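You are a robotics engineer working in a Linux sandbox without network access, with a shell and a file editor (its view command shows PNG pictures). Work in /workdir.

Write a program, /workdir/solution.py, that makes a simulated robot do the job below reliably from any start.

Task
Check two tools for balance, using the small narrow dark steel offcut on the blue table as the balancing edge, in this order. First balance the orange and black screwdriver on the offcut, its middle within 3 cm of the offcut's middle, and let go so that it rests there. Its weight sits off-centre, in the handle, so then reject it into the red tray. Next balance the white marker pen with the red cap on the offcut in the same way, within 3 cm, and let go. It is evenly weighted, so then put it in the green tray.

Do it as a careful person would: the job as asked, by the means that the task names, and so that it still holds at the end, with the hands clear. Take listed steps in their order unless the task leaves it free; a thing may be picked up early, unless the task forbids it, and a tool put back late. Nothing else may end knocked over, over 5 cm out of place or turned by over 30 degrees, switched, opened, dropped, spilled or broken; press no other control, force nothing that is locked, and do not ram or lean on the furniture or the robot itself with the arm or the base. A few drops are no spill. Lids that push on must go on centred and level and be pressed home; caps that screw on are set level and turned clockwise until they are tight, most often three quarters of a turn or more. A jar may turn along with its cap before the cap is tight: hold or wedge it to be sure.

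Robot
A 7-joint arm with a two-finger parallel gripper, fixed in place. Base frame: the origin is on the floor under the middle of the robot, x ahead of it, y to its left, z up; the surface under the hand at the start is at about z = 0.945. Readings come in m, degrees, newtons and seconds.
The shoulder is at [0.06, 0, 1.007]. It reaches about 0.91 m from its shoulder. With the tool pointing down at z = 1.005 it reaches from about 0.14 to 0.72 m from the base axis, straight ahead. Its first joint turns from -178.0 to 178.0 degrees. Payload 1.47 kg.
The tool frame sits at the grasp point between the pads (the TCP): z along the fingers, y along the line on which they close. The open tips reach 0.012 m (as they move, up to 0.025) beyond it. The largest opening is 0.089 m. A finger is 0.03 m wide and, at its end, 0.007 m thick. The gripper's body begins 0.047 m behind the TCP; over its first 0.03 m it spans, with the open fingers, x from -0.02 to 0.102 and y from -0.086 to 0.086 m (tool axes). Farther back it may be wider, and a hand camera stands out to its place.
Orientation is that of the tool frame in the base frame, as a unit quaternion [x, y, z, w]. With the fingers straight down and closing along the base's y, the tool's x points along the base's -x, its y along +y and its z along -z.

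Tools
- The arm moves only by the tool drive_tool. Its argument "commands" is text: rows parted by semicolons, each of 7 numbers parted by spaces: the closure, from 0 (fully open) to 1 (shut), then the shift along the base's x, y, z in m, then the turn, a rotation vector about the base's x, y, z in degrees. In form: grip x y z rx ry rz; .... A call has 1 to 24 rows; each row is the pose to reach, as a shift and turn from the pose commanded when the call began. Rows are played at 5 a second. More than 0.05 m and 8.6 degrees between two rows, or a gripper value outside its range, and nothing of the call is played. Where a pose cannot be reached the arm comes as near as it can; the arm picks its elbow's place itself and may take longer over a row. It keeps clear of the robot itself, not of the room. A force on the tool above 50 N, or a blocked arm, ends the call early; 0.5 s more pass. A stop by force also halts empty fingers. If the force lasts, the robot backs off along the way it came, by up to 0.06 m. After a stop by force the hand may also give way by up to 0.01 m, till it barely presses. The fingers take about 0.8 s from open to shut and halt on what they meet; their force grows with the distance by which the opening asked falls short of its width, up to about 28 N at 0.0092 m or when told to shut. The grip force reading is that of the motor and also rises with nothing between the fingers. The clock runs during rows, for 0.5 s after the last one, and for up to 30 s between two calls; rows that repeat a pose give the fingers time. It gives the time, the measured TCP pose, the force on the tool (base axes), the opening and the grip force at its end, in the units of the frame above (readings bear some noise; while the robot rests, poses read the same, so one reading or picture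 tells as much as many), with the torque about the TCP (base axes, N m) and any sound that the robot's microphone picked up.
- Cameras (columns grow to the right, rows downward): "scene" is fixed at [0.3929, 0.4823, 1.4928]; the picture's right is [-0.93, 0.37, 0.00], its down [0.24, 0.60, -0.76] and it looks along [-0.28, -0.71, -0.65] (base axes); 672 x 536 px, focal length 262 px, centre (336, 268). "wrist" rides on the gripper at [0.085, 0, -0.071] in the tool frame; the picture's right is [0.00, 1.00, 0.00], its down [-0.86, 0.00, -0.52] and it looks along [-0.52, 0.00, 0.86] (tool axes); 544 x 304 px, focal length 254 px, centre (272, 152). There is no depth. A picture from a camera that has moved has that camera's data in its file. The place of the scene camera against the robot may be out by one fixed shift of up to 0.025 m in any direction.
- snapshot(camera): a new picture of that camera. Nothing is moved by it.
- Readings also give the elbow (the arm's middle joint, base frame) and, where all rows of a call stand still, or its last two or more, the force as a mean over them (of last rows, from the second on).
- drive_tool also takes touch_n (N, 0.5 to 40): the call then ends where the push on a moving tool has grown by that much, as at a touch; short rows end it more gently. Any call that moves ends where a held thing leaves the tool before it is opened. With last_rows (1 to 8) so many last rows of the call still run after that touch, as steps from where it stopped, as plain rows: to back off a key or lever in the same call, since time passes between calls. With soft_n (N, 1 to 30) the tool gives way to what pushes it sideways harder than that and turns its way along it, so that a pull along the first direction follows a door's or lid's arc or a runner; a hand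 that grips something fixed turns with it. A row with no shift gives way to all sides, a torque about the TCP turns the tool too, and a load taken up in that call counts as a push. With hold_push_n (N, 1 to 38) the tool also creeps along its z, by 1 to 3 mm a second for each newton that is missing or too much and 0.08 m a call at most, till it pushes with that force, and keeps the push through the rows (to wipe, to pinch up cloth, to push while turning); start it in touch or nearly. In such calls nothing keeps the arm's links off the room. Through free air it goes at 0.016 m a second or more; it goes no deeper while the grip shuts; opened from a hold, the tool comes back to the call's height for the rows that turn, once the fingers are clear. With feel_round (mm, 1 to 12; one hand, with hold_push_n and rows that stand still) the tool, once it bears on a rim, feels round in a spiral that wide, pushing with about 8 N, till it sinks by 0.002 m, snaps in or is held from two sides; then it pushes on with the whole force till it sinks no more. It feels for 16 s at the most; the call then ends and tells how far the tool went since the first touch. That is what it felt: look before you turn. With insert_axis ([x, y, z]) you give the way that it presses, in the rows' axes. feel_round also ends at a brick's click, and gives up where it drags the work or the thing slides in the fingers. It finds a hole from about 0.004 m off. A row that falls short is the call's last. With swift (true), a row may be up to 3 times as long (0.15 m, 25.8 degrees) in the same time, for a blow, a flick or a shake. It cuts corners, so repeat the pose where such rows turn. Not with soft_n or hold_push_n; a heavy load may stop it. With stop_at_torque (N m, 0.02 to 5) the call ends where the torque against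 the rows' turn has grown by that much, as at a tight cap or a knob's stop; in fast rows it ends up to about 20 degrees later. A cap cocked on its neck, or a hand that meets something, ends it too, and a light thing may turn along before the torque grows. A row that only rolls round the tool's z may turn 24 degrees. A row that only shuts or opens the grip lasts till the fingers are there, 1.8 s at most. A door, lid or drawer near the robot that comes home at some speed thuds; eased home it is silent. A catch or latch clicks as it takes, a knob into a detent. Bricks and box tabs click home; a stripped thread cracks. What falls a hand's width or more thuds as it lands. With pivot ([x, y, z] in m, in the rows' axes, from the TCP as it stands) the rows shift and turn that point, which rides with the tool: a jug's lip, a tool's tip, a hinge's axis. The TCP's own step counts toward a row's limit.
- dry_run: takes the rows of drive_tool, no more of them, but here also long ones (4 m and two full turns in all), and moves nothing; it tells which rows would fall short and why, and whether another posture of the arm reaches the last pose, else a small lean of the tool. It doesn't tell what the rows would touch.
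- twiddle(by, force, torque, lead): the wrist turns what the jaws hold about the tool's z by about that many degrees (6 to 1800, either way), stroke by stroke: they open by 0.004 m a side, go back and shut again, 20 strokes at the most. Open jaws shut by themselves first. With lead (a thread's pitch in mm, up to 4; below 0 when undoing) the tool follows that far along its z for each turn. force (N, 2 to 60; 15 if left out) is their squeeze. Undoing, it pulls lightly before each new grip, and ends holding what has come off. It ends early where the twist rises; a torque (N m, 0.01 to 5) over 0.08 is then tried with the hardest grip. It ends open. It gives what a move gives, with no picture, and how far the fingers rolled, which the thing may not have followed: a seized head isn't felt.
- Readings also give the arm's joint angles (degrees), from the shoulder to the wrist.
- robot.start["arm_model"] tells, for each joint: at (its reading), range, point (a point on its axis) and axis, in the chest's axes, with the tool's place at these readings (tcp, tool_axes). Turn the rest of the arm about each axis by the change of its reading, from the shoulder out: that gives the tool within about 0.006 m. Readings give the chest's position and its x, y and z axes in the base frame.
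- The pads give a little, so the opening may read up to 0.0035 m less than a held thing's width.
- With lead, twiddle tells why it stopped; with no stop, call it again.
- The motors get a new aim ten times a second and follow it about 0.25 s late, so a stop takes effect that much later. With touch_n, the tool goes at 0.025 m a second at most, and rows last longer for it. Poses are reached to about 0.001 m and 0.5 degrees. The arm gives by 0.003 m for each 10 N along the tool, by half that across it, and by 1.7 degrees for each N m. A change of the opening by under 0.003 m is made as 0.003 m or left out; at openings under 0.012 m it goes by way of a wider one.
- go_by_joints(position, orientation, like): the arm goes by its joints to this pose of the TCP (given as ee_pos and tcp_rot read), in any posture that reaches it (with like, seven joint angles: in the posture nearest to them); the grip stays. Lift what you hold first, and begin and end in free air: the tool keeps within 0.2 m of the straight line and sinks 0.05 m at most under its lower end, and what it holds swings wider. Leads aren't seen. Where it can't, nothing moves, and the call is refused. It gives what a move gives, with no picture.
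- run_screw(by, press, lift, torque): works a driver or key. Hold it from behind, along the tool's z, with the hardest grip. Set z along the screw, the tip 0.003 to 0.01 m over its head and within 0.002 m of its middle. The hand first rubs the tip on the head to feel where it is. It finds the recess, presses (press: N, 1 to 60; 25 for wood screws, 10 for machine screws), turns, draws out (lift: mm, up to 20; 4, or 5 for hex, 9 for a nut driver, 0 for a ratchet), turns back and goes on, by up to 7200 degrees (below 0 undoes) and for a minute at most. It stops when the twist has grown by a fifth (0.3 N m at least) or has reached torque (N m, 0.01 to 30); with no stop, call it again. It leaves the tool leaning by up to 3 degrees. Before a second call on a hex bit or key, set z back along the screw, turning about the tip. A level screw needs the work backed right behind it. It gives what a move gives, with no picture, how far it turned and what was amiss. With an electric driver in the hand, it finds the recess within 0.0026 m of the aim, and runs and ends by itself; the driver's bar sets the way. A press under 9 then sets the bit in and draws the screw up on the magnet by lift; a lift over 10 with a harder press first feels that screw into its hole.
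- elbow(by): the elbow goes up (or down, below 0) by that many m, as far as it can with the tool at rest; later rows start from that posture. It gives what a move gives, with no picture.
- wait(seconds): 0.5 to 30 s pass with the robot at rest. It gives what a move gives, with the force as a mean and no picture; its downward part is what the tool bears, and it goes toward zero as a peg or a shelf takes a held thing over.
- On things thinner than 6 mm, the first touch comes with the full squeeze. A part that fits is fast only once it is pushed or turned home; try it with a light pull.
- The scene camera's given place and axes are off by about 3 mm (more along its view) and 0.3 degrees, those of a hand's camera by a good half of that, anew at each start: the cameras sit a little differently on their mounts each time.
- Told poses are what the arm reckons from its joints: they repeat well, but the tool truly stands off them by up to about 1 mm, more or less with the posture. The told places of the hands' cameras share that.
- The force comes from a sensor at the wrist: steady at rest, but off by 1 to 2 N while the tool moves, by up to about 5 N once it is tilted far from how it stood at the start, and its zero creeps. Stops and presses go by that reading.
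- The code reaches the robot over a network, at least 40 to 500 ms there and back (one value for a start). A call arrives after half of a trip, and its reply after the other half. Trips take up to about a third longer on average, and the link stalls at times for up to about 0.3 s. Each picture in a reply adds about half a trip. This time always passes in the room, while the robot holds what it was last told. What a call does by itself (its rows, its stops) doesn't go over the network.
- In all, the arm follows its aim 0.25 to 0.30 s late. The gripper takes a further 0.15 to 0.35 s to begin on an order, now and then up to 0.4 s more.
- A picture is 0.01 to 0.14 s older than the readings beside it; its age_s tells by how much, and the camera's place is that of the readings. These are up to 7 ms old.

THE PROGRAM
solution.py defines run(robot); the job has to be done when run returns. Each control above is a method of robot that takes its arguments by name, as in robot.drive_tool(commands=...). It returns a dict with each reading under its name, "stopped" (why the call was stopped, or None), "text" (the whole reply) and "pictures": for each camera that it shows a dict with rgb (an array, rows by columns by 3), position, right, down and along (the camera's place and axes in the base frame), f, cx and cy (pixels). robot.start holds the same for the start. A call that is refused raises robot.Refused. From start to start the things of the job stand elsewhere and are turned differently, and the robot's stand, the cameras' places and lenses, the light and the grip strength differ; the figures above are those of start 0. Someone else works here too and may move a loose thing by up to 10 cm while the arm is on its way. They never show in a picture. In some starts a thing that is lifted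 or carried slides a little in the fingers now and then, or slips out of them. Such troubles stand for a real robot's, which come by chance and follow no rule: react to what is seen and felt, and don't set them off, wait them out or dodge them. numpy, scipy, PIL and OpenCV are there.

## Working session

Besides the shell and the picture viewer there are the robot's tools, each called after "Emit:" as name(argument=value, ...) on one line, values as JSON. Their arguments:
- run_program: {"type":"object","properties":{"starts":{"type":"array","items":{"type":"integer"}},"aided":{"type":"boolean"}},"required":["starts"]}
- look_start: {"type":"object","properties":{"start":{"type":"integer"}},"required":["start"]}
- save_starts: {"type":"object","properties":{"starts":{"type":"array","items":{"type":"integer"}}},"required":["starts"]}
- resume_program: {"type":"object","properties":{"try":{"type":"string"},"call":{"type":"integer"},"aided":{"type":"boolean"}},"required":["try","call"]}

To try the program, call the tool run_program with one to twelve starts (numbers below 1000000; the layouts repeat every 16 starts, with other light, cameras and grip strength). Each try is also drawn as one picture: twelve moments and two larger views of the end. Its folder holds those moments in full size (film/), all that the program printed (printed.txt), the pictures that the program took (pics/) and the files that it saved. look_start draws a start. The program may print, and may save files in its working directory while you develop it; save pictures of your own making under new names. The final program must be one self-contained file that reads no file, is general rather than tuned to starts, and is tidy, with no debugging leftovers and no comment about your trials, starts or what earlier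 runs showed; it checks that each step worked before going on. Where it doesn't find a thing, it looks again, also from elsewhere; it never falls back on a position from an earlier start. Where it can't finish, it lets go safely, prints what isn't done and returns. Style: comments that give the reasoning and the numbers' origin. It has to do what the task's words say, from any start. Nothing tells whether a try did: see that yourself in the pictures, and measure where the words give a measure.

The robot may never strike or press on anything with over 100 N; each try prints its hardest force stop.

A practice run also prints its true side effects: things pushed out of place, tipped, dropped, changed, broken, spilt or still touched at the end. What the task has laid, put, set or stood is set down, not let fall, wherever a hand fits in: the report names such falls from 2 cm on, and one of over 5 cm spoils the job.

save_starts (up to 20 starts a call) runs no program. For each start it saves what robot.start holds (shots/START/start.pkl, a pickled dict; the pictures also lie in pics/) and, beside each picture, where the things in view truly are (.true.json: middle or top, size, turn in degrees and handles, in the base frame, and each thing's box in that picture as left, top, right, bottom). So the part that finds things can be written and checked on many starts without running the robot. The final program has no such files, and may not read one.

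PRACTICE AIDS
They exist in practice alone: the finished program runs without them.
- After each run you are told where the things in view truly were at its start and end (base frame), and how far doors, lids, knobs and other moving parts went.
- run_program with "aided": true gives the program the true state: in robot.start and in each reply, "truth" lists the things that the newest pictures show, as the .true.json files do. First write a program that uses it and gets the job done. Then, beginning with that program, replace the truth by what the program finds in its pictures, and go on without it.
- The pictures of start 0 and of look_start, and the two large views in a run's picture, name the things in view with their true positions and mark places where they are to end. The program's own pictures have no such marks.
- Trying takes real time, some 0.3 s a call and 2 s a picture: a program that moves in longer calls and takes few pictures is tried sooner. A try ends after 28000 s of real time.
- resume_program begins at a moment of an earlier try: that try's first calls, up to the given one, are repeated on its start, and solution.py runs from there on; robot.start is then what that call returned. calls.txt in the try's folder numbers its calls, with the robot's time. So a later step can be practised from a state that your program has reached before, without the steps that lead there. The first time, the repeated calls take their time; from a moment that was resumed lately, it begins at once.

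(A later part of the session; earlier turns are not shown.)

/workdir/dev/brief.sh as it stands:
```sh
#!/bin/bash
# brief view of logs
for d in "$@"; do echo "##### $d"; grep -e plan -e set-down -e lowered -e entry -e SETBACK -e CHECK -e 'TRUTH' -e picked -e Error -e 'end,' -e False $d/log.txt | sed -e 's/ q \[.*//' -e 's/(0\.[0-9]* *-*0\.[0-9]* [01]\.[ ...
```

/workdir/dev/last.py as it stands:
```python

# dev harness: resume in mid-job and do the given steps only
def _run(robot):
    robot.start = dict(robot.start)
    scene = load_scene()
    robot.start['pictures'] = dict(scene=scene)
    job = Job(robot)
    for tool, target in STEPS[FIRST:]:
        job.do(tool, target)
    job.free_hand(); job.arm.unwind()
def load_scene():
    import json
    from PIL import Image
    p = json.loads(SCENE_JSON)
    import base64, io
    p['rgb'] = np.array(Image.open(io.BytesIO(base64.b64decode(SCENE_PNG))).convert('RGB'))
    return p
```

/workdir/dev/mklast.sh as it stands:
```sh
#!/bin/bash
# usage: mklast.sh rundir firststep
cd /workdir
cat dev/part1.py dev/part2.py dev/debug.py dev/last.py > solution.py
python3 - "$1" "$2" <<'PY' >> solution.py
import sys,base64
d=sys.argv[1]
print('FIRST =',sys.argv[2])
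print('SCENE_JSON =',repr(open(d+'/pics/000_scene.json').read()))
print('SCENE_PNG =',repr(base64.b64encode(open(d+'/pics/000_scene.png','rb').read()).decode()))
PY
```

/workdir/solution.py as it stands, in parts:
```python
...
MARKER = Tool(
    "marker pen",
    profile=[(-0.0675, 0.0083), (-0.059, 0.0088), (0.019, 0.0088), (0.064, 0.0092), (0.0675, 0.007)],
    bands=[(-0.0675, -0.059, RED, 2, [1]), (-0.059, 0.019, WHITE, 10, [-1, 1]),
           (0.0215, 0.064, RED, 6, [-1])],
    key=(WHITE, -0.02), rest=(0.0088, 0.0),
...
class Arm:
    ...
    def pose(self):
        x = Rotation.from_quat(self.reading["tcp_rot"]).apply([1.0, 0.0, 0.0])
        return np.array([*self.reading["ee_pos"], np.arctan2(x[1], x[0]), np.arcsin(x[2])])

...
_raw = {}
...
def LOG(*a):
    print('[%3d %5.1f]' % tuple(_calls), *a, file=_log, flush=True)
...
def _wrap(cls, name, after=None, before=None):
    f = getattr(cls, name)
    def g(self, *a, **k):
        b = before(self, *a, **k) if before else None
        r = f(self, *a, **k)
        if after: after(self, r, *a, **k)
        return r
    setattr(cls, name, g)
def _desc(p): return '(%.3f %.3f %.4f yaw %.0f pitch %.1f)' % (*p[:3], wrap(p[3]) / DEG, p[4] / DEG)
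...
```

Emit:
run_program(starts=[71,51,20,11,17,31,26,61], aided=true)

```text
start 71: the program ran to its end; ended at 434 s after 217 calls; force stops 0; side effects: none; picture: runs/029_start71/film.png
truly, at the start (base frame, m): cross screwdriver middle [0.655, 0.061, 0.96], turned -135.0 degrees; steel offcut middle [0.477, -0.137, 0.95], turned 18.0 degrees; red scrap tray middle [0.325, -0.361, 0.975], turned -150.0 degrees; marker pen middle [0.616, -0.104, 0.954], turned -135.0 degrees; green finished work tray middle [0.592, -0.596, 0.965], turned 124.0 degrees
truly, at the end (base frame, m): cross screwdriver middle [0.319, -0.36, 0.964], turned 159.0 degrees; steel offcut middle [0.477, -0.137, 0.95], turned 17.0 degrees; red scrap tray middle [0.325, -0.361, 0.975], turned -150.0 degrees; marker pen middle [0.572, -0.566, 0.958], turned 136.0 degrees; green finished work tray middle [0.592, -0.596, 0.965], turned 124.0 degrees; flange nut middle [0.669, -0.287, 0.99], turned -135.0 degrees; clamp bar middle [0.802, -0.154, 0.978], turned -135.0 degrees
screwdriver to offcut: the screwdriver slipped out of the fingers
screwdriver to offcut: the arm fell short (stopped in row 1: the held thing left the tool; the commanded pose is now the measured one)
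screwdriver to red tray: the screwdriver slipped out of the fingers

start 51: the program ran to its end; ended at 342 s after 196 calls; force stops 0; side effects: none; picture: runs/029_start51/film.png
truly, at the start (base frame, m): cross screwdriver middle [0.584, -0.151, 0.96], turned -135.0 degrees; steel offcut middle [0.636, 0.027, 0.95], turned -7.0 degrees; red scrap tray middle [0.269, -0.339, 0.975], turned -135.0 degrees; marker pen middle [0.466, -0.101, 0.954], turned -135.0 degrees; green finished work tray middle [0.504, -0.585, 0.965], turned -107.0 degrees; flange nut middle [0.634, -0.322, 0.99], turned -135.0 degrees
truly, at the end (base frame, m): cross screwdriver middle [0.269, -0.343, 0.962], turned 177.0 degrees; steel offcut middle [0.636, 0.027, 0.95], turned -7.0 degrees; red scrap tray middle [0.269, -0.339, 0.975], turned -135.0 degrees; marker pen middle [0.504, -0.581, 0.958], turned 133.0 degrees; green finished work tray middle [0.504, -0.585, 0.965], turned -107.0 degrees; flange nut middle [0.634, -0.322, 0.99], turned -135.0 degrees; flange nut middle [0.704, -0.393, 0.99], turned -135.0 degrees; clamp bar middle [0.767, -0.19, 0.978], turned -135.0 degrees
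screwdriver to red tray: the screwdriver slipped out of the fingers

start 20: the program ran to its end; ended at 768 s after 403 calls; force stops 0; side effects: none; picture: runs/029_start20/film.png
truly, at the start (base frame, m): cross screwdriver middle [0.725, 0.211, 0.96], turned -135.0 degrees; steel offcut middle [0.461, -0.018, 0.95], turned 95.0 degrees; red scrap tray middle [0.243, -0.328, 0.975], turned -49.0 degrees; marker pen middle [0.658, -0.08, 0.954], turned -135.0 degrees; green finished work tray middle [0.565, -0.604, 0.965], turned 153.0 degrees; flange nut middle [0.634, -0.322, 0.99], turned -135.0 degrees; flange nut middle [0.704, -0.393, 0.99], turned -135.0 degrees; clamp bar middle [0.767, -0.189, 0.978], turned -135.0 degrees; steel coupon middle [0.775, -0.198, 0.971], turned -135.0 degrees
truly, at the end (base frame, m): cross screwdriver middle [0.241, -0.317, 0.964], turned 161.0 degrees; steel offcut middle [0.461, -0.018, 0.95], turned 96.0 degrees; red scrap tray middle [0.243, -0.328, 0.975], turned -49.0 degrees; marker pen middle [0.661, -0.095, 0.954], turned -136.0 degrees; green finished work tray middle [0.565, -0.604, 0.965], turned 153.0 degrees; clamp bar middle [0.767, -0.189, 0.978], turned -135.0 degrees; flange nut middle [0.634, -0.322, 0.99], turned -135.0 degrees; steel clamping fixture middle [0.802, -0.225, 0.976], turned -135.0 degrees; flange nut middle [0.899, -0.056, 0.99], turned -135.0 degrees; steel coupon middle [0.828, -0.251, 0.971], turned -135.0 degrees; clamp bar middle [0.837, -0.26, 0.978], turned -135.0 degrees; flange nut middle [0.97, -0.127, 0.99], turned -135.0 degrees
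truly, parts that move: cover glass drawer slides from 0 (shut) to 82 (open) mm: -0 at the start, -0 to -0 on the way, -0 at the end
screwdriver to offcut: the screwdriver slipped out of the fingers
marker pen to offcut: the marker pen had to be rolled out from a wall first
marker pen to offcut: the marker pen had to be rolled out from a wall first
marker pen to offcut: the marker pen had to be rolled out from a wall first
marker pen to offcut: the marker pen had to be rolled out from a wall first
marker pen to offcut: the marker pen had to be rolled out from a wall first
marker pen to offcut: the marker pen had to be rolled out from a wall first
marker pen to offcut: the marker pen had to be rolled out from a wall first
marker pen to offcut: the marker pen had to be rolled out from a wall first
marker pen to offcut: the marker pen had to be rolled out from a wall first
Not done: marker pen to offcut, marker pen to green tray

start 11: the program ran to its end; ended at 318 s after 221 calls; force stops 0; side effects: none; picture: runs/029_start11/film.png
truly, at the start (base frame, m): cross screwdriver middle [0.638, 0.072, 0.96], turned -135.0 degrees; steel offcut middle [0.522, -0.103, 0.95], turned 75.0 degrees; red scrap tray middle [0.269, -0.339, 0.975], turned -135.0 degrees; marker pen middle [0.529, 0.026, 0.954], turned -135.0 degrees; green finished work tray middle [0.448, -0.558, 0.965], turned 51.0 degrees; flange nut middle [0.634, -0.322, 0.99], turned -135.0 degrees; clamp bar middle [0.767, -0.189, 0.978], turned -135.0 degrees; steel coupon middle [0.775, -0.198, 0.971], turned -135.0 degrees
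truly, at the end (base frame, m): cross screwdriver middle [0.266, -0.342, 0.962], turned 178.0 degrees; steel offcut middle [0.522, -0.103, 0.95], turned 75.0 degrees; red scrap tray middle [0.269, -0.339, 0.975], turned -135.0 degrees; marker pen middle [0.45, -0.559, 0.958], turned 131.0 degrees; green finished work tray middle [0.448, -0.558, 0.965], turned 51.0 degrees; flange nut middle [0.634, -0.322, 0.99], turned -135.0 degrees; flange nut middle [0.704, -0.393, 0.99], turned -135.0 degrees
screwdriver to offcut: the screwdriver slipped out of the fingers
marker pen to offcut: the marker pen slipped out of the fingers

start 17: the program ran to its end; ended at 271 s after 173 calls; force stops 0; side effects: none; picture: runs/029_start17/film.png
truly, at the start (base frame, m): cross screwdriver middle [0.706, 0.095, 0.96], turned -135.0 degrees; steel offcut middle [0.388, -0.078, 0.95], turned 100.0 degrees; red scrap tray middle [0.214, -0.302, 0.975], turned 33.0 degrees; marker pen middle [0.625, 0.116, 0.954], turned -135.0 degrees; green finished work tray middle [0.451, -0.492, 0.965], turned -39.0 degrees; flange nut middle [0.598, -0.287, 0.99], turned -135.0 degrees; flange nut middle [0.669, -0.358, 0.99], turned -135.0 degrees; clamp bar middle [0.731, -0.154, 0.978], turned -135.0 degrees; steel coupon middle [0.74, -0.163, 0.971], turned -135.0 degrees
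truly, at the end (base frame, m): cross screwdriver middle [0.211, -0.297, 0.964], turned 83.0 degrees; steel offcut middle [0.388, -0.077, 0.95], turned 100.0 degrees; red scrap tray middle [0.214, -0.302, 0.975], turned 33.0 degrees; marker pen middle [0.45, -0.491, 0.958], turned 148.0 degrees; green finished work tray middle [0.451, -0.492, 0.965], turned -39.0 degrees; flange nut middle [0.598, -0.287, 0.99], turned -135.0 degrees; flange nut middle [0.669, -0.358, 0.99], turned -135.0 degrees; clamp bar middle [0.731, -0.154, 0.978], turned -135.0 degrees; steel coupon middle [0.74, -0.163, 0.971], turned -135.0 degrees; steel clamping fixture middle [0.767, -0.189, 0.976], turned -135.0 degrees; steel coupon middle [0.793, -0.216, 0.971], turned -135.0 degrees; clamp bar middle [0.802, -0.225, 0.978], turned -135.0 degrees
truly, parts that move: cover glass drawer slides from 0 (shut) to 82 (open) mm: -0 at the start, -0 to -0 on the way, -0 at the end

start 31: the program ran to its end; ended at 697 s after 368 calls; force stops 0; side effects: screwdriver on the floor; screwdriver was dropped, not set down; picture: runs/029_start31/film.png
truly, at the start (base frame, m): cross screwdriver middle [0.525, 0.024, 0.96], turned -135.0 degrees; steel offcut middle [0.357, -0.098, 0.95], turned -112.0 degrees; red scrap tray middle [0.244, -0.302, 0.975], turned -130.0 degrees; marker pen middle [0.454, -0.147, 0.954], turned -135.0 degrees; green finished work tray middle [0.512, -0.581, 0.965], turned -100.0 degrees; flange nut middle [0.634, -0.322, 0.99], turned -135.0 degrees
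truly, at the end (base frame, m): cross screwdriver middle [0.304, -0.046, 0.015], turned -67.0 degrees; steel offcut middle [0.357, -0.098, 0.95], turned -112.0 degrees; red scrap tray middle [0.244, -0.302, 0.975], turned -130.0 degrees; marker pen middle [0.454, -0.147, 0.954], turned -135.0 degrees; green finished work tray middle [0.512, -0.581, 0.965], turned -100.0 degrees; clamp bar middle [0.767, -0.189, 0.978], turned -135.0 degrees; flange nut middle [0.634, -0.322, 0.99], turned -135.0 degrees; steel clamping fixture middle [0.802, -0.225, 0.976], turned -135.0 degrees; steel coupon middle [0.828, -0.251, 0.971], turned -135.0 degrees; clamp bar middle [0.837, -0.26, 0.978], turned -135.0 degrees; flange nut middle [0.704, -0.393, 0.99], turned -135.0 degrees
screwdriver to offcut: the screwdriver has moved
screwdriver to offcut: the screwdriver slipped out of the fingers
screwdriver to offcut: the screwdriver slipped out of the fingers
screwdriver to offcut: the screwdriver is nowhere to be seen
screwdriver to offcut: the screwdriver is nowhere to be seen
screwdriver to offcut: the screwdriver is nowhere to be seen
screwdriver to offcut: the screwdriver is nowhere to be seen
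screwdriver to offcut: the screwdriver is nowhere to be seen
screwdriver to offcut: the screwdriver is nowhere to be seen
Not done: screwdriver to offcut, screwdriver to red tray, marker pen to offcut, marker pen to green tray

start 26: the program ran to its end; ended at 332 s after 186 calls; force stops 0; side effects: none; picture: runs/029_start26/film.png
truly, at the start (base frame, m): cross screwdriver middle [0.513, -0.143, 0.96], turned -135.0 degrees; steel offcut middle [0.373, -0.417, 0.95], turned -133.0 degrees; red scrap tray middle [0.258, -0.329, 0.975], turned -135.0 degrees; marker pen middle [0.631, 0.045, 0.954], turned -135.0 degrees; green finished work tray middle [0.477, -0.643, 0.965], turned -134.0 degrees; flange nut middle [0.563, -0.393, 0.99], turned -135.0 degrees
truly, at the end (base frame, m): cross screwdriver middle [0.257, -0.328, 0.964], turned 36.0 degrees; steel offcut middle [0.373, -0.417, 0.95], turned -133.0 degrees; red scrap tray middle [0.258, -0.329, 0.975], turned -135.0 degrees; marker pen middle [0.477, -0.643, 0.958], turned 128.0 degrees; green finished work tray middle [0.477, -0.643, 0.965], turned -134.0 degrees; flange nut middle [0.563, -0.393, 0.99], turned -135.0 degrees; flange nut middle [0.634, -0.464, 0.99], turned -135.0 degrees; clamp bar middle [0.696, -0.26, 0.978], turned -135.0 degrees; steel coupon middle [0.705, -0.269, 0.971], turned -135.0 degrees; steel clamping fixture middle [0.731, -0.296, 0.976], turned -135.0 degrees; steel coupon middle [0.758, -0.322, 0.971], turned -135.0 degrees; clamp bar middle [0.767, -0.331, 0.978], turned -135.0 degrees

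start 61: the program ran to its end; ended at 333 s after 193 calls; force stops 0; side effects: none; picture: runs/029_start61/film.png
truly, at the start (base frame, m): cross screwdriver middle [0.825, 0.089, 0.96], turned -135.0 degrees; steel offcut middle [0.552, -0.143, 0.95], turned -137.0 degrees; red scrap tray middle [0.289, -0.303, 0.975], turned -52.0 degrees; marker pen middle [0.56, 0.013, 0.954], turned -135.0 degrees; green finished work tray middle [0.467, -0.563, 0.965], turned -39.0 degrees
truly, at the end (base frame, m): cross screwdriver middle [0.283, -0.302, 0.964], turned 157.0 degrees; steel offcut middle [0.552, -0.143, 0.95], turned -137.0 degrees; red scrap tray middle [0.289, -0.303, 0.975], turned -52.0 degrees; marker pen middle [0.448, -0.543, 0.958], turned 141.0 degrees; green finished work tray middle [0.467, -0.563, 0.965], turned -39.0 degrees; flange nut middle [0.634, -0.322, 0.99], turned -135.0 degrees; flange nut middle [0.704, -0.393, 0.99], turned -135.0 degrees
truly, parts that move: cover glass drawer slides from 0 (shut) to 82 (open) mm: -0 at the start, -0 to -0 on the way, -0 at the end
screwdriver to offcut: the screwdriver has moved
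```

```bash
cd /workdir; cut -c1-175 runs/029_start31/log.txt | sed -e 's/ q \[.*//' | sed -n 1,62p
```

```text
[  1   8.2] === transfer screwdriver -> offcut
[  7  17.9]   look red tray [ 0.244 -0.28   0.975] 0.33 True
[  7  17.9] located red tray (0.243 -0.298 0.9750 yaw 50 pitch 0.0) err along -2.3 lat -3.3 z 0.0 yaw -0.2 (tilt 0.0)
[ 11  26.4]   look green tray [ 0.527 -0.554  0.965] 0.33 True
[ 11  26.4] located green tray (0.509 -0.581 0.9650 yaw 80 pitch 0.0) err along 0.2 lat -2.9 z 0.0 yaw 0.5 (tilt 0.0)
[ 15  34.8]   look offcut [ 0.356 -0.096  0.95 ] 0.22 True
[ 15  34.8] located offcut (0.355 -0.098 0.9500 yaw 68 pitch 0.0) err along 0.4 lat -1.8 z 0.0 yaw 0.3 (tilt 0.0)
[ 19  41.4]   look screwdriver [0.522 0.046 0.958] 0.22 True
[ 19  41.4] located screwdriver (0.525 0.026 0.9602 yaw -135 pitch -3.1) err along -0.9 lat -1.4 z 0.2 yaw -0.2 (tilt 0.0)
[ 19  41.4] plan grip -0.015 sign -1 lean 0 cost 0.1 open 0.0460 (0.535 0.036 0.9732 yaw 45 pitch 3.0) gap 99.5
[ 23  51.4] SETBACK the screwdriver has moved
[ 25  55.8] === transfer screwdriver -> offcut
[ 31  63.9]   look offcut [ 0.354 -0.099  0.95 ] 0.22 True
[ 31  63.9] located offcut (0.355 -0.098 0.9500 yaw 68 pitch 0.0) err along 0.4 lat -1.9 z 0.0 yaw 0.5 (tilt 0.0)
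[ 35  70.6]   look screwdriver [0.525 0.026 0.958] 0.22 True
[ 39  76.6]   look screwdriver [0.562 0.08  0.958] 0.22 True
[ 39  76.6] located screwdriver (0.562 0.080 0.9589 yaw -138 pitch -4.4) err along -1.5 lat -1.1 z -1.1 yaw 0.1 (tilt 0.0)
[ 39  76.6] plan grip -0.015 sign -1 lean 0 cost 0.0 open 0.0460 (0.573 0.089 0.9732 yaw 42 pitch 3.0) gap 151.0
[ 47  94.7]   stop: stopped in row 4: the held thing left the tool; the commanded pose is  z 1.0034 F [-0.1, -0.1, 0.1]
[ 47  94.7] SETBACK the screwdriver slipped out of the fingers
[ 49  98.6] === transfer screwdriver -> offcut
[ 55 107.1]   look offcut [ 0.355 -0.099  0.95 ] 0.22 True
[ 55 107.1] located offcut (0.355 -0.098 0.9500 yaw 68 pitch 0.0) err along 0.3 lat -1.8 z 0.0 yaw 0.3 (tilt 0.0)
[ 59 114.3]   look screwdriver [0.573 0.089 0.958] 0.22 True
[ 59 114.3] located screwdriver (0.561 0.082 0.9590 yaw -136 pitch -3.7) err along -0.8 lat -0.1 z -1.0 yaw 0.9 (tilt 22.0)
[ 59 114.3] plan grip -0.047 sign -1 lean 0 cost 2.9 open 0.0515 (0.595 0.114 0.9735 yaw 44 pitch 3.0) gap 178.9
[ 68 132.2]   TRUE middle [-48.201  -0.309  10.631] foot/top [0.969, 1.011]
[ 68 132.2]   held: middle [-47.      0.     13.267] lean 0.0 open 0.0333 err along -1.4 lat 0.3 z -2.6 yaw 0.8 (tilt 22.0)
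[ 68 132.2] picked; opening 0.0333 force 27.8
[ 71 141.6]   stop: stopped in row 10: the held thing left the tool; the commanded pose is z 1.0932 F [0.1, 0.2, -0.2]
[ 71 141.6] SETBACK the screwdriver slipped out of the fingers
[ 72 144.0]    heard: thud
[ 72 144.0] === transfer screwdriver -> offcut
[ 78 151.1]   look offcut [ 0.355 -0.098  0.95 ] 0.22 True
[ 78 151.1] located offcut (0.355 -0.098 0.9500 yaw 68 pitch 0.0) err along 0.2 lat -1.7 z 0.0 yaw 0.4 (tilt 0.0)
[ 82 158.2]   look screwdriver [ 0.522 -0.016  0.958] 0.22 False
[ 88 174.3]   look screwdriver [ 0.38  -0.42   0.945] 0.33 False
[ 92 181.1]   look screwdriver [ 0.58  -0.62   0.945] 0.33 False
[ 96 187.1]   look screwdriver [ 0.58  -0.42   0.945] 0.33 False
[100 193.4]   look screwdriver [ 0.38  -0.22   0.945] 0.33 False
[104 200.7]   look screwdriver [ 0.78  -0.42   0.945] 0.33 False
[108 208.7]   look screwdriver [ 0.58  -0.22   0.945] 0.33 False
[112 216.0]   look screwdriver [ 0.78  -0.22   0.945] 0.33 False
[116 222.8]   look screwdriver [ 0.58  -0.02   0.945] 0.33 False
[120 229.9]   look screwdriver [ 0.78  -0.02   0.945] 0.33 False
[120 229.9] SETBACK the screwdriver is nowhere to be seen
[121 233.4] === transfer screwdriver -> offcut
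[127 242.1]   look offcut [ 0.353 -0.099  0.95 ] 0.22 True
[127 242.1] located offcut (0.355 -0.098 0.9500 yaw 69 pitch 0.0) err along 0.3 lat -1.6 z 0.0 yaw 0.5 (tilt 0.0)
[131 249.4]   look screwdriver [ 0.522 -0.016  0.958] 0.22 False
[137 266.1]   look screwdriver [ 0.38  -0.42   0.945] 0.33 False
[141 273.8]   look screwdriver [ 0.58  -0.62   0.945] 0.33 False
[145 280.6]   look screwdriver [ 0.58  -0.42   0.945] 0.33 False
[149 287.8]   look screwdriver [ 0.38  -0.22   0.945] 0.33 False
[153 295.3]   look screwdriver [ 0.78  -0.42   0.945] 0.33 False
[157 301.6]   look screwdriver [ 0.58  -0.22   0.945] 0.33 False
[161 308.5]   look screwdriver [ 0.78  -0.22   0.945] 0.33 False
[165 314.8]   look screwdriver [ 0.58  -0.02   0.945] 0.33 False
[169 322.2]   look screwdriver [ 0.78  -0.02   0.945] 0.33 False
[169 322.2] SETBACK the screwdriver is nowhere to be seen
[170 325.0] === transfer screwdriver -> offcut
[176 333.7]   look offcut [ 0.353 -0.099  0.95 ] 0.22 True
```

```bash
cd /workdir; cut -c1-175 runs/029_start20/log.txt | sed -e 's/ q \[.*//' | grep -n . | sed -n '1,12p'; echo ...; cut -c1-175 runs/029_start20/log.txt | sed -e 's/ q \[.*//' | sed -n '/transfer marker/,$p' | head -40; dev/brief.sh runs/029_start20 | head -20
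```

```text
1:[  1   5.9] === transfer screwdriver -> offcut
2:[  7  14.6]   look red tray [ 0.244 -0.313  0.975] 0.33 True
3:[  7  14.6] located red tray (0.245 -0.319 0.9750 yaw 131 pitch 0.0) err along -5.3 lat 6.9 z 0.0 yaw -0.2 (tilt 0.0)
4:[ 11  21.5]   look green tray [ 0.566 -0.592  0.965] 0.33 True
5:[ 11  21.5] located green tray (0.561 -0.604 0.9650 yaw 154 pitch 0.0) err along 3.1 lat 1.8 z 0.0 yaw 0.9 (tilt 0.0)
6:[ 15  29.8]   look offcut [ 0.463 -0.001  0.95 ] 0.22 True
7:[ 15  29.8] located offcut (0.461 -0.016 0.9500 yaw 95 pitch 0.0) err along 2.2 lat 0.0 z 0.0 yaw 0.5 (tilt 0.0)
8:[ 19  36.5]   look screwdriver [0.722 0.227 0.958] 0.22 True
9:[ 19  36.5] located screwdriver (0.726 0.215 0.9571 yaw -135 pitch -2.4) err along -3.3 lat -1.9 z -2.9 yaw -0.2 (tilt 0.0)
10:[ 19  36.5] plan grip -0.015 sign -1 lean 24 cost 0.7 open 0.0460 (0.733 0.221 0.9773 yaw 45 pitch 27.0) gap 124.6
11:[ 28  53.1]   TRUE middle [-19.122  -0.499  10.564] foot/top [0.972, 1.004]
12:[ 28  53.1]   held: middle [-17.41   -0.     13.059] lean 24.0 open 0.0275 err along -2.6 lat 0.5 z -1.4 yaw -1.0 (tilt 1.0)
...
[117 211.2] === transfer marker pen -> offcut
[123 219.2]   look offcut [ 0.462 -0.017  0.95 ] 0.22 True
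[123 219.2] located offcut (0.460 -0.016 0.9500 yaw 95 pitch 0.0) err along 2.5 lat 0.3 z 0.0 yaw -0.5 (tilt 0.0)
[127 224.5]   look marker pen [ 0.669 -0.098  0.954] 0.22 True
[127 224.5] located marker pen (0.672 -0.095 0.9543 yaw -135 pitch 1.1) err along -3.3 lat -0.6 z 0.3 yaw -0.2 (tilt 18.0)
[131 238.1]   stop: stopped in row 14: the force on the tool changed by as much as was ask z 0.9864 F [-0.1, 0.3, 0.3]
[136 247.2]   stop: stopped in row 14: the force on the tool changed by as much as was ask z 0.9865 F [0.2, 0.4, 0.2]
[141 257.2]   stop: stopped in row 14: the force on the tool changed by as much as was ask z 0.9866 F [-0.2, 0.4, 0.6]
[146 268.3]   stop: stopped in row 14: the force on the tool changed by as much as was ask z 0.9864 F [-0.1, 0.2, 0.3]
[149 275.0] SETBACK the marker pen had to be rolled out from a wall first
[151 278.8] === transfer marker pen -> offcut
[157 286.1]   look offcut [ 0.46  -0.016  0.95 ] 0.22 True
[157 286.1] located offcut (0.460 -0.015 0.9500 yaw 95 pitch 0.0) err along 2.8 lat 0.3 z 0.0 yaw -0.5 (tilt 0.0)
[161 291.2]   look marker pen [ 0.672 -0.095  0.954] 0.22 True
[161 291.2] located marker pen (0.665 -0.090 0.9529 yaw -136 pitch 0.1) err along -2.8 lat -0.3 z -0.1 yaw 0.1 (tilt 36.0)
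[165 304.3]   stop: stopped in row 14: the force on the tool changed by as much as was ask z 0.9864 F [-0.1, -0.3, 0.8]
[170 313.6]   stop: stopped in row 14: the force on the tool changed by as much as was ask z 0.9862 F [-0.2, 0.2, 0.7]
[175 323.5] SETBACK the marker pen had to be rolled out from a wall first
[177 327.4] === transfer marker pen -> offcut
[183 334.7]   look offcut [ 0.46  -0.015  0.95 ] 0.22 True
[183 334.7] located offcut (0.461 -0.015 0.9500 yaw 96 pitch 0.0) err along 2.7 lat 0.2 z 0.0 yaw -0.3 (tilt 0.0)
[187 339.9]   look marker pen [ 0.665 -0.09   0.954] 0.22 True
[187 339.9] located marker pen (0.672 -0.097 0.9539 yaw -135 pitch 0.3) err along -3.5 lat -0.7 z -1.1 yaw 1.0 (tilt 34.0)
[191 353.3]   stop: stopped in row 14: the force on the tool changed by as much as was ask z 0.9864 F [-0.3, 0.4, 0.6]
[196 362.2]   stop: stopped in row 14: the force on the tool changed by as much as was ask z 0.9866 F [-0.4, 0.4, 0.5]
[201 371.9]   stop: stopped in row 14: the force on the tool changed by as much as was ask z 0.9865 F [-0.5, 0.5, 0.8]
[206 383.0]   stop: stopped in row 14: the force on the tool changed by as much as was ask z 0.9864 F [-0.3, 0.3, 0.8]
[209 389.7] SETBACK the marker pen had to be rolled out from a wall first
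[211 393.8] === transfer marker pen -> offcut
[217 401.1]   look offcut [ 0.461 -0.015  0.95 ] 0.22 True
[217 401.1] located offcut (0.460 -0.015 0.9500 yaw 95 pitch 0.0) err along 2.6 lat 0.3 z 0.0 yaw -0.6 (tilt 0.0)
[221 406.4]   look marker pen [ 0.672 -0.097  0.954] 0.22 True
[221 406.4] located marker pen (0.666 -0.091 0.9533 yaw -136 pitch -0.5) err along -3.4 lat -0.8 z -0.7 yaw -0.6 (tilt 18.0)
[225 419.5]   stop: stopped in row 13: the force on the tool changed by as much as was ask z 0.9864 F [-0.3, 0.2, 0.4]
[230 428.6]   stop: stopped in row 13: the force on the tool changed by as much as was ask z 0.9866 F [-0.5, 0.3, 0.5]
[240 449.3] SETBACK the marker pen had to be rolled out from a wall first
[242 453.2] === transfer marker pen -> offcut
[248 462.1]   look offcut [ 0.46  -0.015  0.95 ] 0.22 True
[248 462.1] located offcut (0.460 -0.015 0.9500 yaw 96 pitch 0.0) err along 3.0 lat 0.3 z 0.0 yaw -0.2 (tilt 0.0)
[252 468.0]   look marker pen [ 0.666 -0.091  0.954] 0.22 True
##### runs/029_start20
[ 19  36.5] plan grip -0.015 sign -1 lean 24 cost 0.7 open 0.0460 (yaw 45 pitch 27.0) gap 124.6
[ 28  53.1] picked; opening 0.0275 force 27.8
[ 31  61.7] SETBACK the screwdriver slipped out of the fingers
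[ 46  83.1] plan grip 0.022 sign -1 lean 0 cost 3.1 open 0.0240 (yaw 30 pitch 3.0) gap 12.9
[ 55 100.8] picked; opening 0.0061 force 27.1
[ 61 109.9] set-down cost 1.6 open 0.0240 rel 150 off 12.2 gap 153.9
[ 67 124.3] lowered: 1.0 mm high (yaw -115 pitch -3.0)
[ 76 138.8] CHECK ok screwdriver offcut est off 13.5 true off 13.9 z 0.9710 tilt 22.0
[ 87 156.5] plan grip -0.015 sign -1 lean 0 cost 0.1 open 0.0460 (yaw 48 pitch 3.0) gap 140.4
[ 96 173.4] picked; opening 0.0293 force 27.8
[ 96 173.4] set-down cost 0.2 open 0.0460 rel 30 off 0.0 gap 35.2
[ 96 173.4] entry (yaw -174 pitch -2.9) from site 132 from centre 132 outside 18
[107 194.9] lowered: 1.4 mm high (yaw 162 pitch -3.0)
[116 208.5] CHECK ok screwdriver red tray est off 13.9 true off 11.2 z 0.9640 tilt 22.0
[149 275.0] SETBACK the marker pen had to be rolled out from a wall first
[175 323.5] SETBACK the marker pen had to be rolled out from a wall first
[209 389.7] SETBACK the marker pen had to be rolled out from a wall first
[240 449.3] SETBACK the marker pen had to be rolled out from a wall first
[274 518.0] SETBACK the marker pen had to be rolled out from a wall first
```

View /workdir/runs/029_start31/film.png

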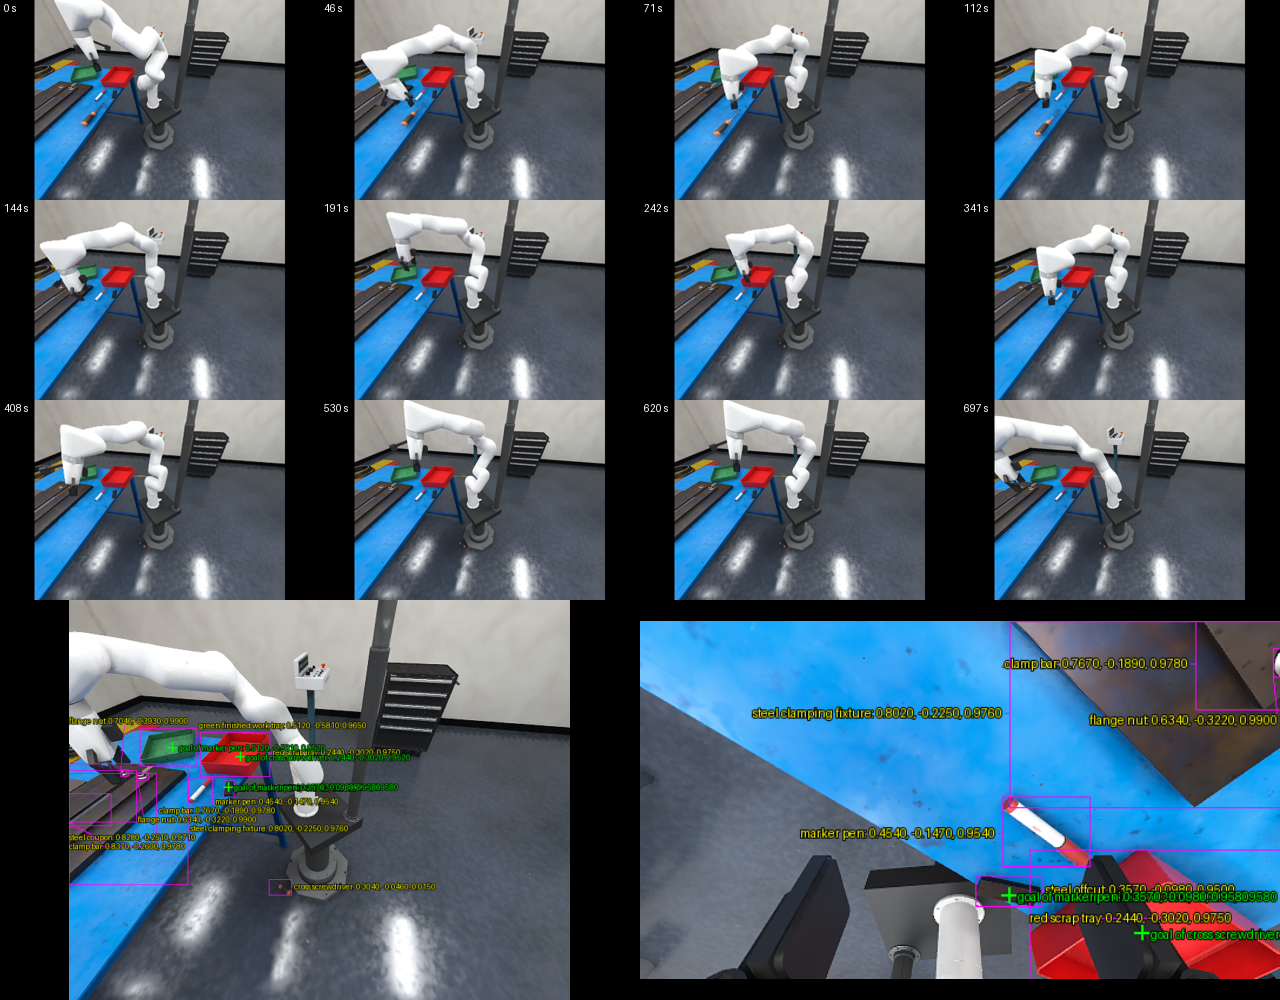

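```bash
cd /workdir; ls runs/029_start20/pics | grep png | tr '\n' ' ' | cut -c1-1500; echo; cut -c1-175 runs/029_start20/log.txt | sed -e 's/ q \[.*//' | sed -n '13,30p'; grep -e 'located marker' runs/029_start20/log.txt; grep -h -B3 -A3 'fell short' runs/029_start71/log.txt | cut -c1-170
```

```text
000_scene.png 000_wrist.png 007_wrist.png 009_wrist.png 012_wrist.png 014_wrist.png 017_wrist.png 019_wrist.png 022_wrist.png 024_wrist.png 029_wrist.png 034_wrist.png 036_wrist.png 047_wrist.png 049_wrist.png 052_wrist.png 054_wrist.png 057_wrist.png 059_wrist.png 065_wrist.png 068_wrist.png 071_wrist.png 076_wrist.png 078_wrist.png 082_wrist.png 095_wrist.png 097_wrist.png 103_wrist.png 106_wrist.png 108_wrist.png 110_wrist.png 115_wrist.png 119_wrist.png 121_wrist.png 126_wrist.png 130_wrist.png 142_wrist.png 144_wrist.png 150_wrist.png 152_wrist.png 154_wrist.png 156_wrist.png 188_wrist.png 190_wrist.png 193_wrist.png 195_wrist.png 217_wrist.png 219_wrist.png 221_wrist.png 223_wrist.png 254_wrist.png 256_wrist.png 259_wrist.png 261_wrist.png 288_wrist.png 290_wrist.png 292_wrist.png 294_wrist.png 324_wrist.png 326_wrist.png 329_wrist.png 331_wrist.png 357_wrist.png 359_wrist.png 362_wrist.png 364_wrist.png 393_wrist.png 395_wrist.png 397_wrist.png 400_wrist.png 421_wrist.png 423_wrist.png 425_wrist.png 427_wrist.png 

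[ 28  53.1] picked; opening 0.0275 force 27.8
[ 31  61.7]   stop: stopped in row 17: the held thing left the tool; the commanded pose is z 1.0699 F [-0.1, 0.2, 0.2]
[ 31  61.7]    heard: thud
[ 31  61.7] SETBACK the screwdriver slipped out of the fingers
[ 32  63.7] === transfer screwdriver -> offcut
[ 38  72.1]   look offcut [ 0.461 -0.016  0.95 ] 0.22 True
[ 38  72.1] located offcut (0.461 -0.016 0.9500 yaw 95 pitch 0.0) err along 2.4 lat 0.1 z 0.0 yaw 0.5 (tilt 0.0)
[ 42  77.6]   look screwdriver [ 0.543 -0.046  0.958] 0.22 True
[ 46  83.1]   look screwdriver [ 0.614 -0.087  0.958] 0.22 True
[ 46  83.1] located screwdriver (0.613 -0.087 0.9582 yaw -150 pitch -2.7) err along -2.8 lat 1.7 z -1.8 yaw 2.5 (tilt 65.0)
[ 46  83.1] plan grip 0.022 sign -1 lean 0 cost 3.1 open 0.0240 (0.594 -0.099 0.9741 yaw 30 pitch 3.0) gap 12.9
[ 55 100.8]   TRUE middle [19.796 -4.301 16.308] foot/top [0.963, 1.015]
[ 55 100.8]   held: middle [22.   0.  17.5] lean 0.0 open 0.0061 err along -2.5 lat 4.2 z -1.1 yaw 3.2 (tilt 74.0)
[ 55 100.8] picked; opening 0.0061 force 27.1
[ 59 107.8]   TRUE middle [19.802 -3.886 15.59 ] foot/top [1.068, 1.109]
[ 59 107.8]   held: middle [22.  -0.  17.5] lean 0.0 open 0.0061 err along -2.4 lat 3.7 z -1.9 yaw 3.5 (tilt 74.0)
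[ 61 109.9]   TRUE middle [19.527 -4.327 15.732] foot/top [1.069, 1.11]
[ 61 109.9]   held: middle [22.   0.  17.5] lean 0.0 open 0.0061 err along -2.7 lat 4.2 z -1.8 yaw 2.9 (tilt 74.0)
[127 224.5] located marker pen (0.672 -0.095 0.9543 yaw -135 pitch 1.1) err along -3.3 lat -0.6 z 0.3 yaw -0.2 (tilt 18.0)
[161 291.2] located marker pen (0.665 -0.090 0.9529 yaw -136 pitch 0.1) err along -2.8 lat -0.3 z -0.1 yaw 0.1 (tilt 36.0)
[187 339.9] located marker pen (0.672 -0.097 0.9539 yaw -135 pitch 0.3) err along -3.5 lat -0.7 z -1.1 yaw 1.0 (tilt 34.0)
[221 406.4] located marker pen (0.666 -0.091 0.9533 yaw -136 pitch -0.5) err along -3.4 lat -0.8 z -0.7 yaw -0.6 (tilt 18.0)
[252 468.0] located marker pen (0.672 -0.097 0.9538 yaw -135 pitch 0.4) err along -3.3 lat -0.8 z -1.2 yaw 0.1 (tilt 36.0)
[286 535.2] located marker pen (0.664 -0.092 0.9542 yaw -136 pitch 1.0) err along -3.3 lat 0.0 z 0.2 yaw 0.1 (tilt 18.0)
[317 596.2] located marker pen (0.671 -0.098 0.9530 yaw -135 pitch 0.1) err along -3.3 lat -0.7 z -2.0 yaw 1.0 (tilt 36.0)
[351 662.0] located marker pen (0.664 -0.093 0.9537 yaw -136 pitch 0.5) err along -2.8 lat -0.5 z -0.3 yaw -0.1 (tilt 18.0)
[377 710.9] located marker pen (0.670 -0.098 0.9532 yaw -135 pitch 0.1) err along -3.2 lat -0.5 z -1.8 yaw 0.9 (tilt 36.0)
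[ 27  58.9]   stop: stopped in row 4: the held thing left the tool; the commanded pose is  z 1.0037 F [-0.3, 0.1, -0.1]
[ 27  58.9] SETBACK the screwdriver slipped out of the fingers
[ 28  60.0]   stop: stopped in row 1: the held thing left the tool; the commanded pose is  z 1.0164 F [-0.3, 0.0, 0.3]
[ 28  60.0] SETBACK the arm fell short (stopped in row 1: the held thing left the tool; the commanded pose is now the measured one)
[ 30  63.8] === transfer screwdriver -> offcut
[ 36  73.8]   look offcut [ 0.479 -0.137  0.95 ] 0.22 True q [ -6 -27 -16 129  -8  59  -1]
[ 36  73.8] located offcut (0.479 -0.137 0.9500 yaw 18 pitch 0.0) err along 1.7 lat -0.1 z 0.0 yaw -0.0 (tilt 0.0)
```

View /workdir/runs/029_start20/film.png

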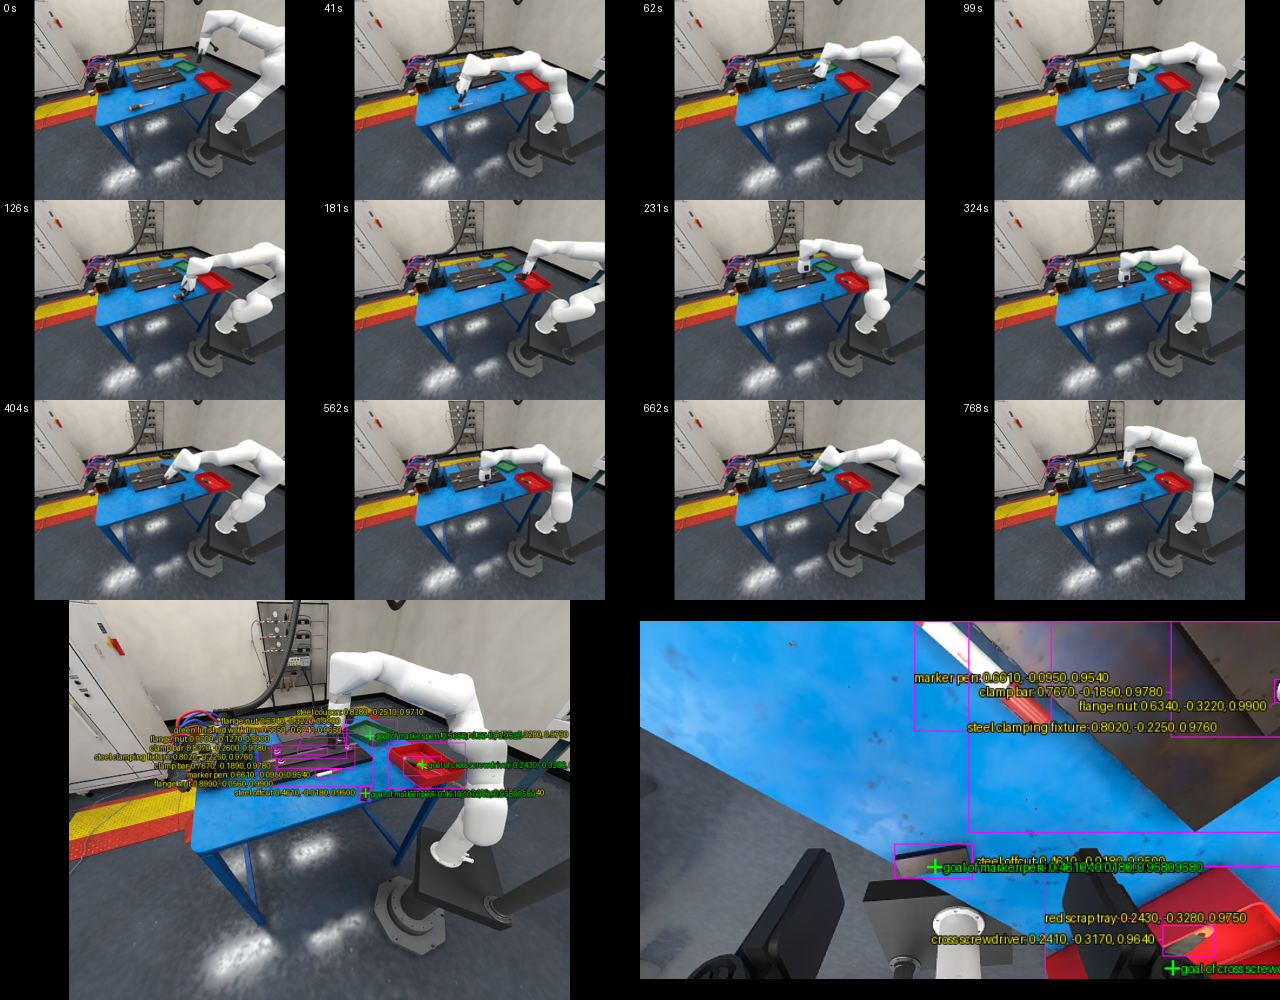

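```bash
cd /workdir; dev/mklast.sh runs/029_start20 2; cat >> solution.py <<'EOF'
ATTEMPTS = 2
_wrap(Job, 'roll_out', before=lambda s, p, q: LOG('PUSH', _desc(p), q))
def _mv(s, r, goal, step):
    if not s.hold and s.pose[2] < 1.01:
        s.robot.snapshot(camera='wrist'); LOG('   at', _desc(s.pose), 'F', s.reading['force'], 'marker', _raw[MARKER]['centre'], _raw[MARKER].get('tilt'))
_wrap(Arm, 'move', _mv)
EOF
```

```text
(no output)
```

Emit:
resume_program(try="029_start20", call=116, aided=true)

```text
start 20: the program ran to its end; ended at 486 s after 167 calls; force stops 0; side effects: none; picture: runs/030_start20/film.png
truly, at the start (base frame, m): cross screwdriver middle [0.725, 0.211, 0.96], turned -135.0 degrees; steel offcut middle [0.461, -0.018, 0.95], turned 95.0 degrees; red scrap tray middle [0.243, -0.328, 0.975], turned -49.0 degrees; marker pen middle [0.658, -0.08, 0.954], turned -135.0 degrees; green finished work tray middle [0.565, -0.604, 0.965], turned 153.0 degrees; flange nut middle [0.634, -0.322, 0.99], turned -135.0 degrees; flange nut middle [0.704, -0.393, 0.99], turned -135.0 degrees; clamp bar middle [0.767, -0.189, 0.978], turned -135.0 degrees; steel coupon middle [0.775, -0.198, 0.971], turned -135.0 degrees
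truly, at the end (base frame, m): cross screwdriver middle [0.241, -0.317, 0.964], turned 161.0 degrees; steel offcut middle [0.461, -0.018, 0.95], turned 96.0 degrees; red scrap tray middle [0.243, -0.328, 0.975], turned -49.0 degrees; marker pen middle [0.669, -0.101, 0.955], turned -136.0 degrees; green finished work tray middle [0.565, -0.604, 0.965], turned 153.0 degrees; clamp bar middle [0.767, -0.189, 0.978], turned -135.0 degrees; flange nut middle [0.634, -0.322, 0.99], turned -135.0 degrees; steel clamping fixture middle [0.802, -0.225, 0.976], turned -135.0 degrees; flange nut middle [0.899, -0.056, 0.99], turned -135.0 degrees; steel coupon middle [0.828, -0.251, 0.971], turned -135.0 degrees; clamp bar middle [0.837, -0.26, 0.978], turned -135.0 degrees; flange nut middle [0.97, -0.127, 0.99], turned -135.0 degrees
truly, parts that move: cover glass drawer slides from 0 (shut) to 82 (open) mm: -0 at the start, -0 to -0 on the way, -0 at the end
marker pen to offcut: the marker pen had to be rolled out from a wall first
marker pen to offcut: the marker pen had to be rolled out from a wall first
marker pen to green tray: the marker pen had to be rolled out from a wall first
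marker pen to green tray: the marker pen had to be rolled out from a wall first
```

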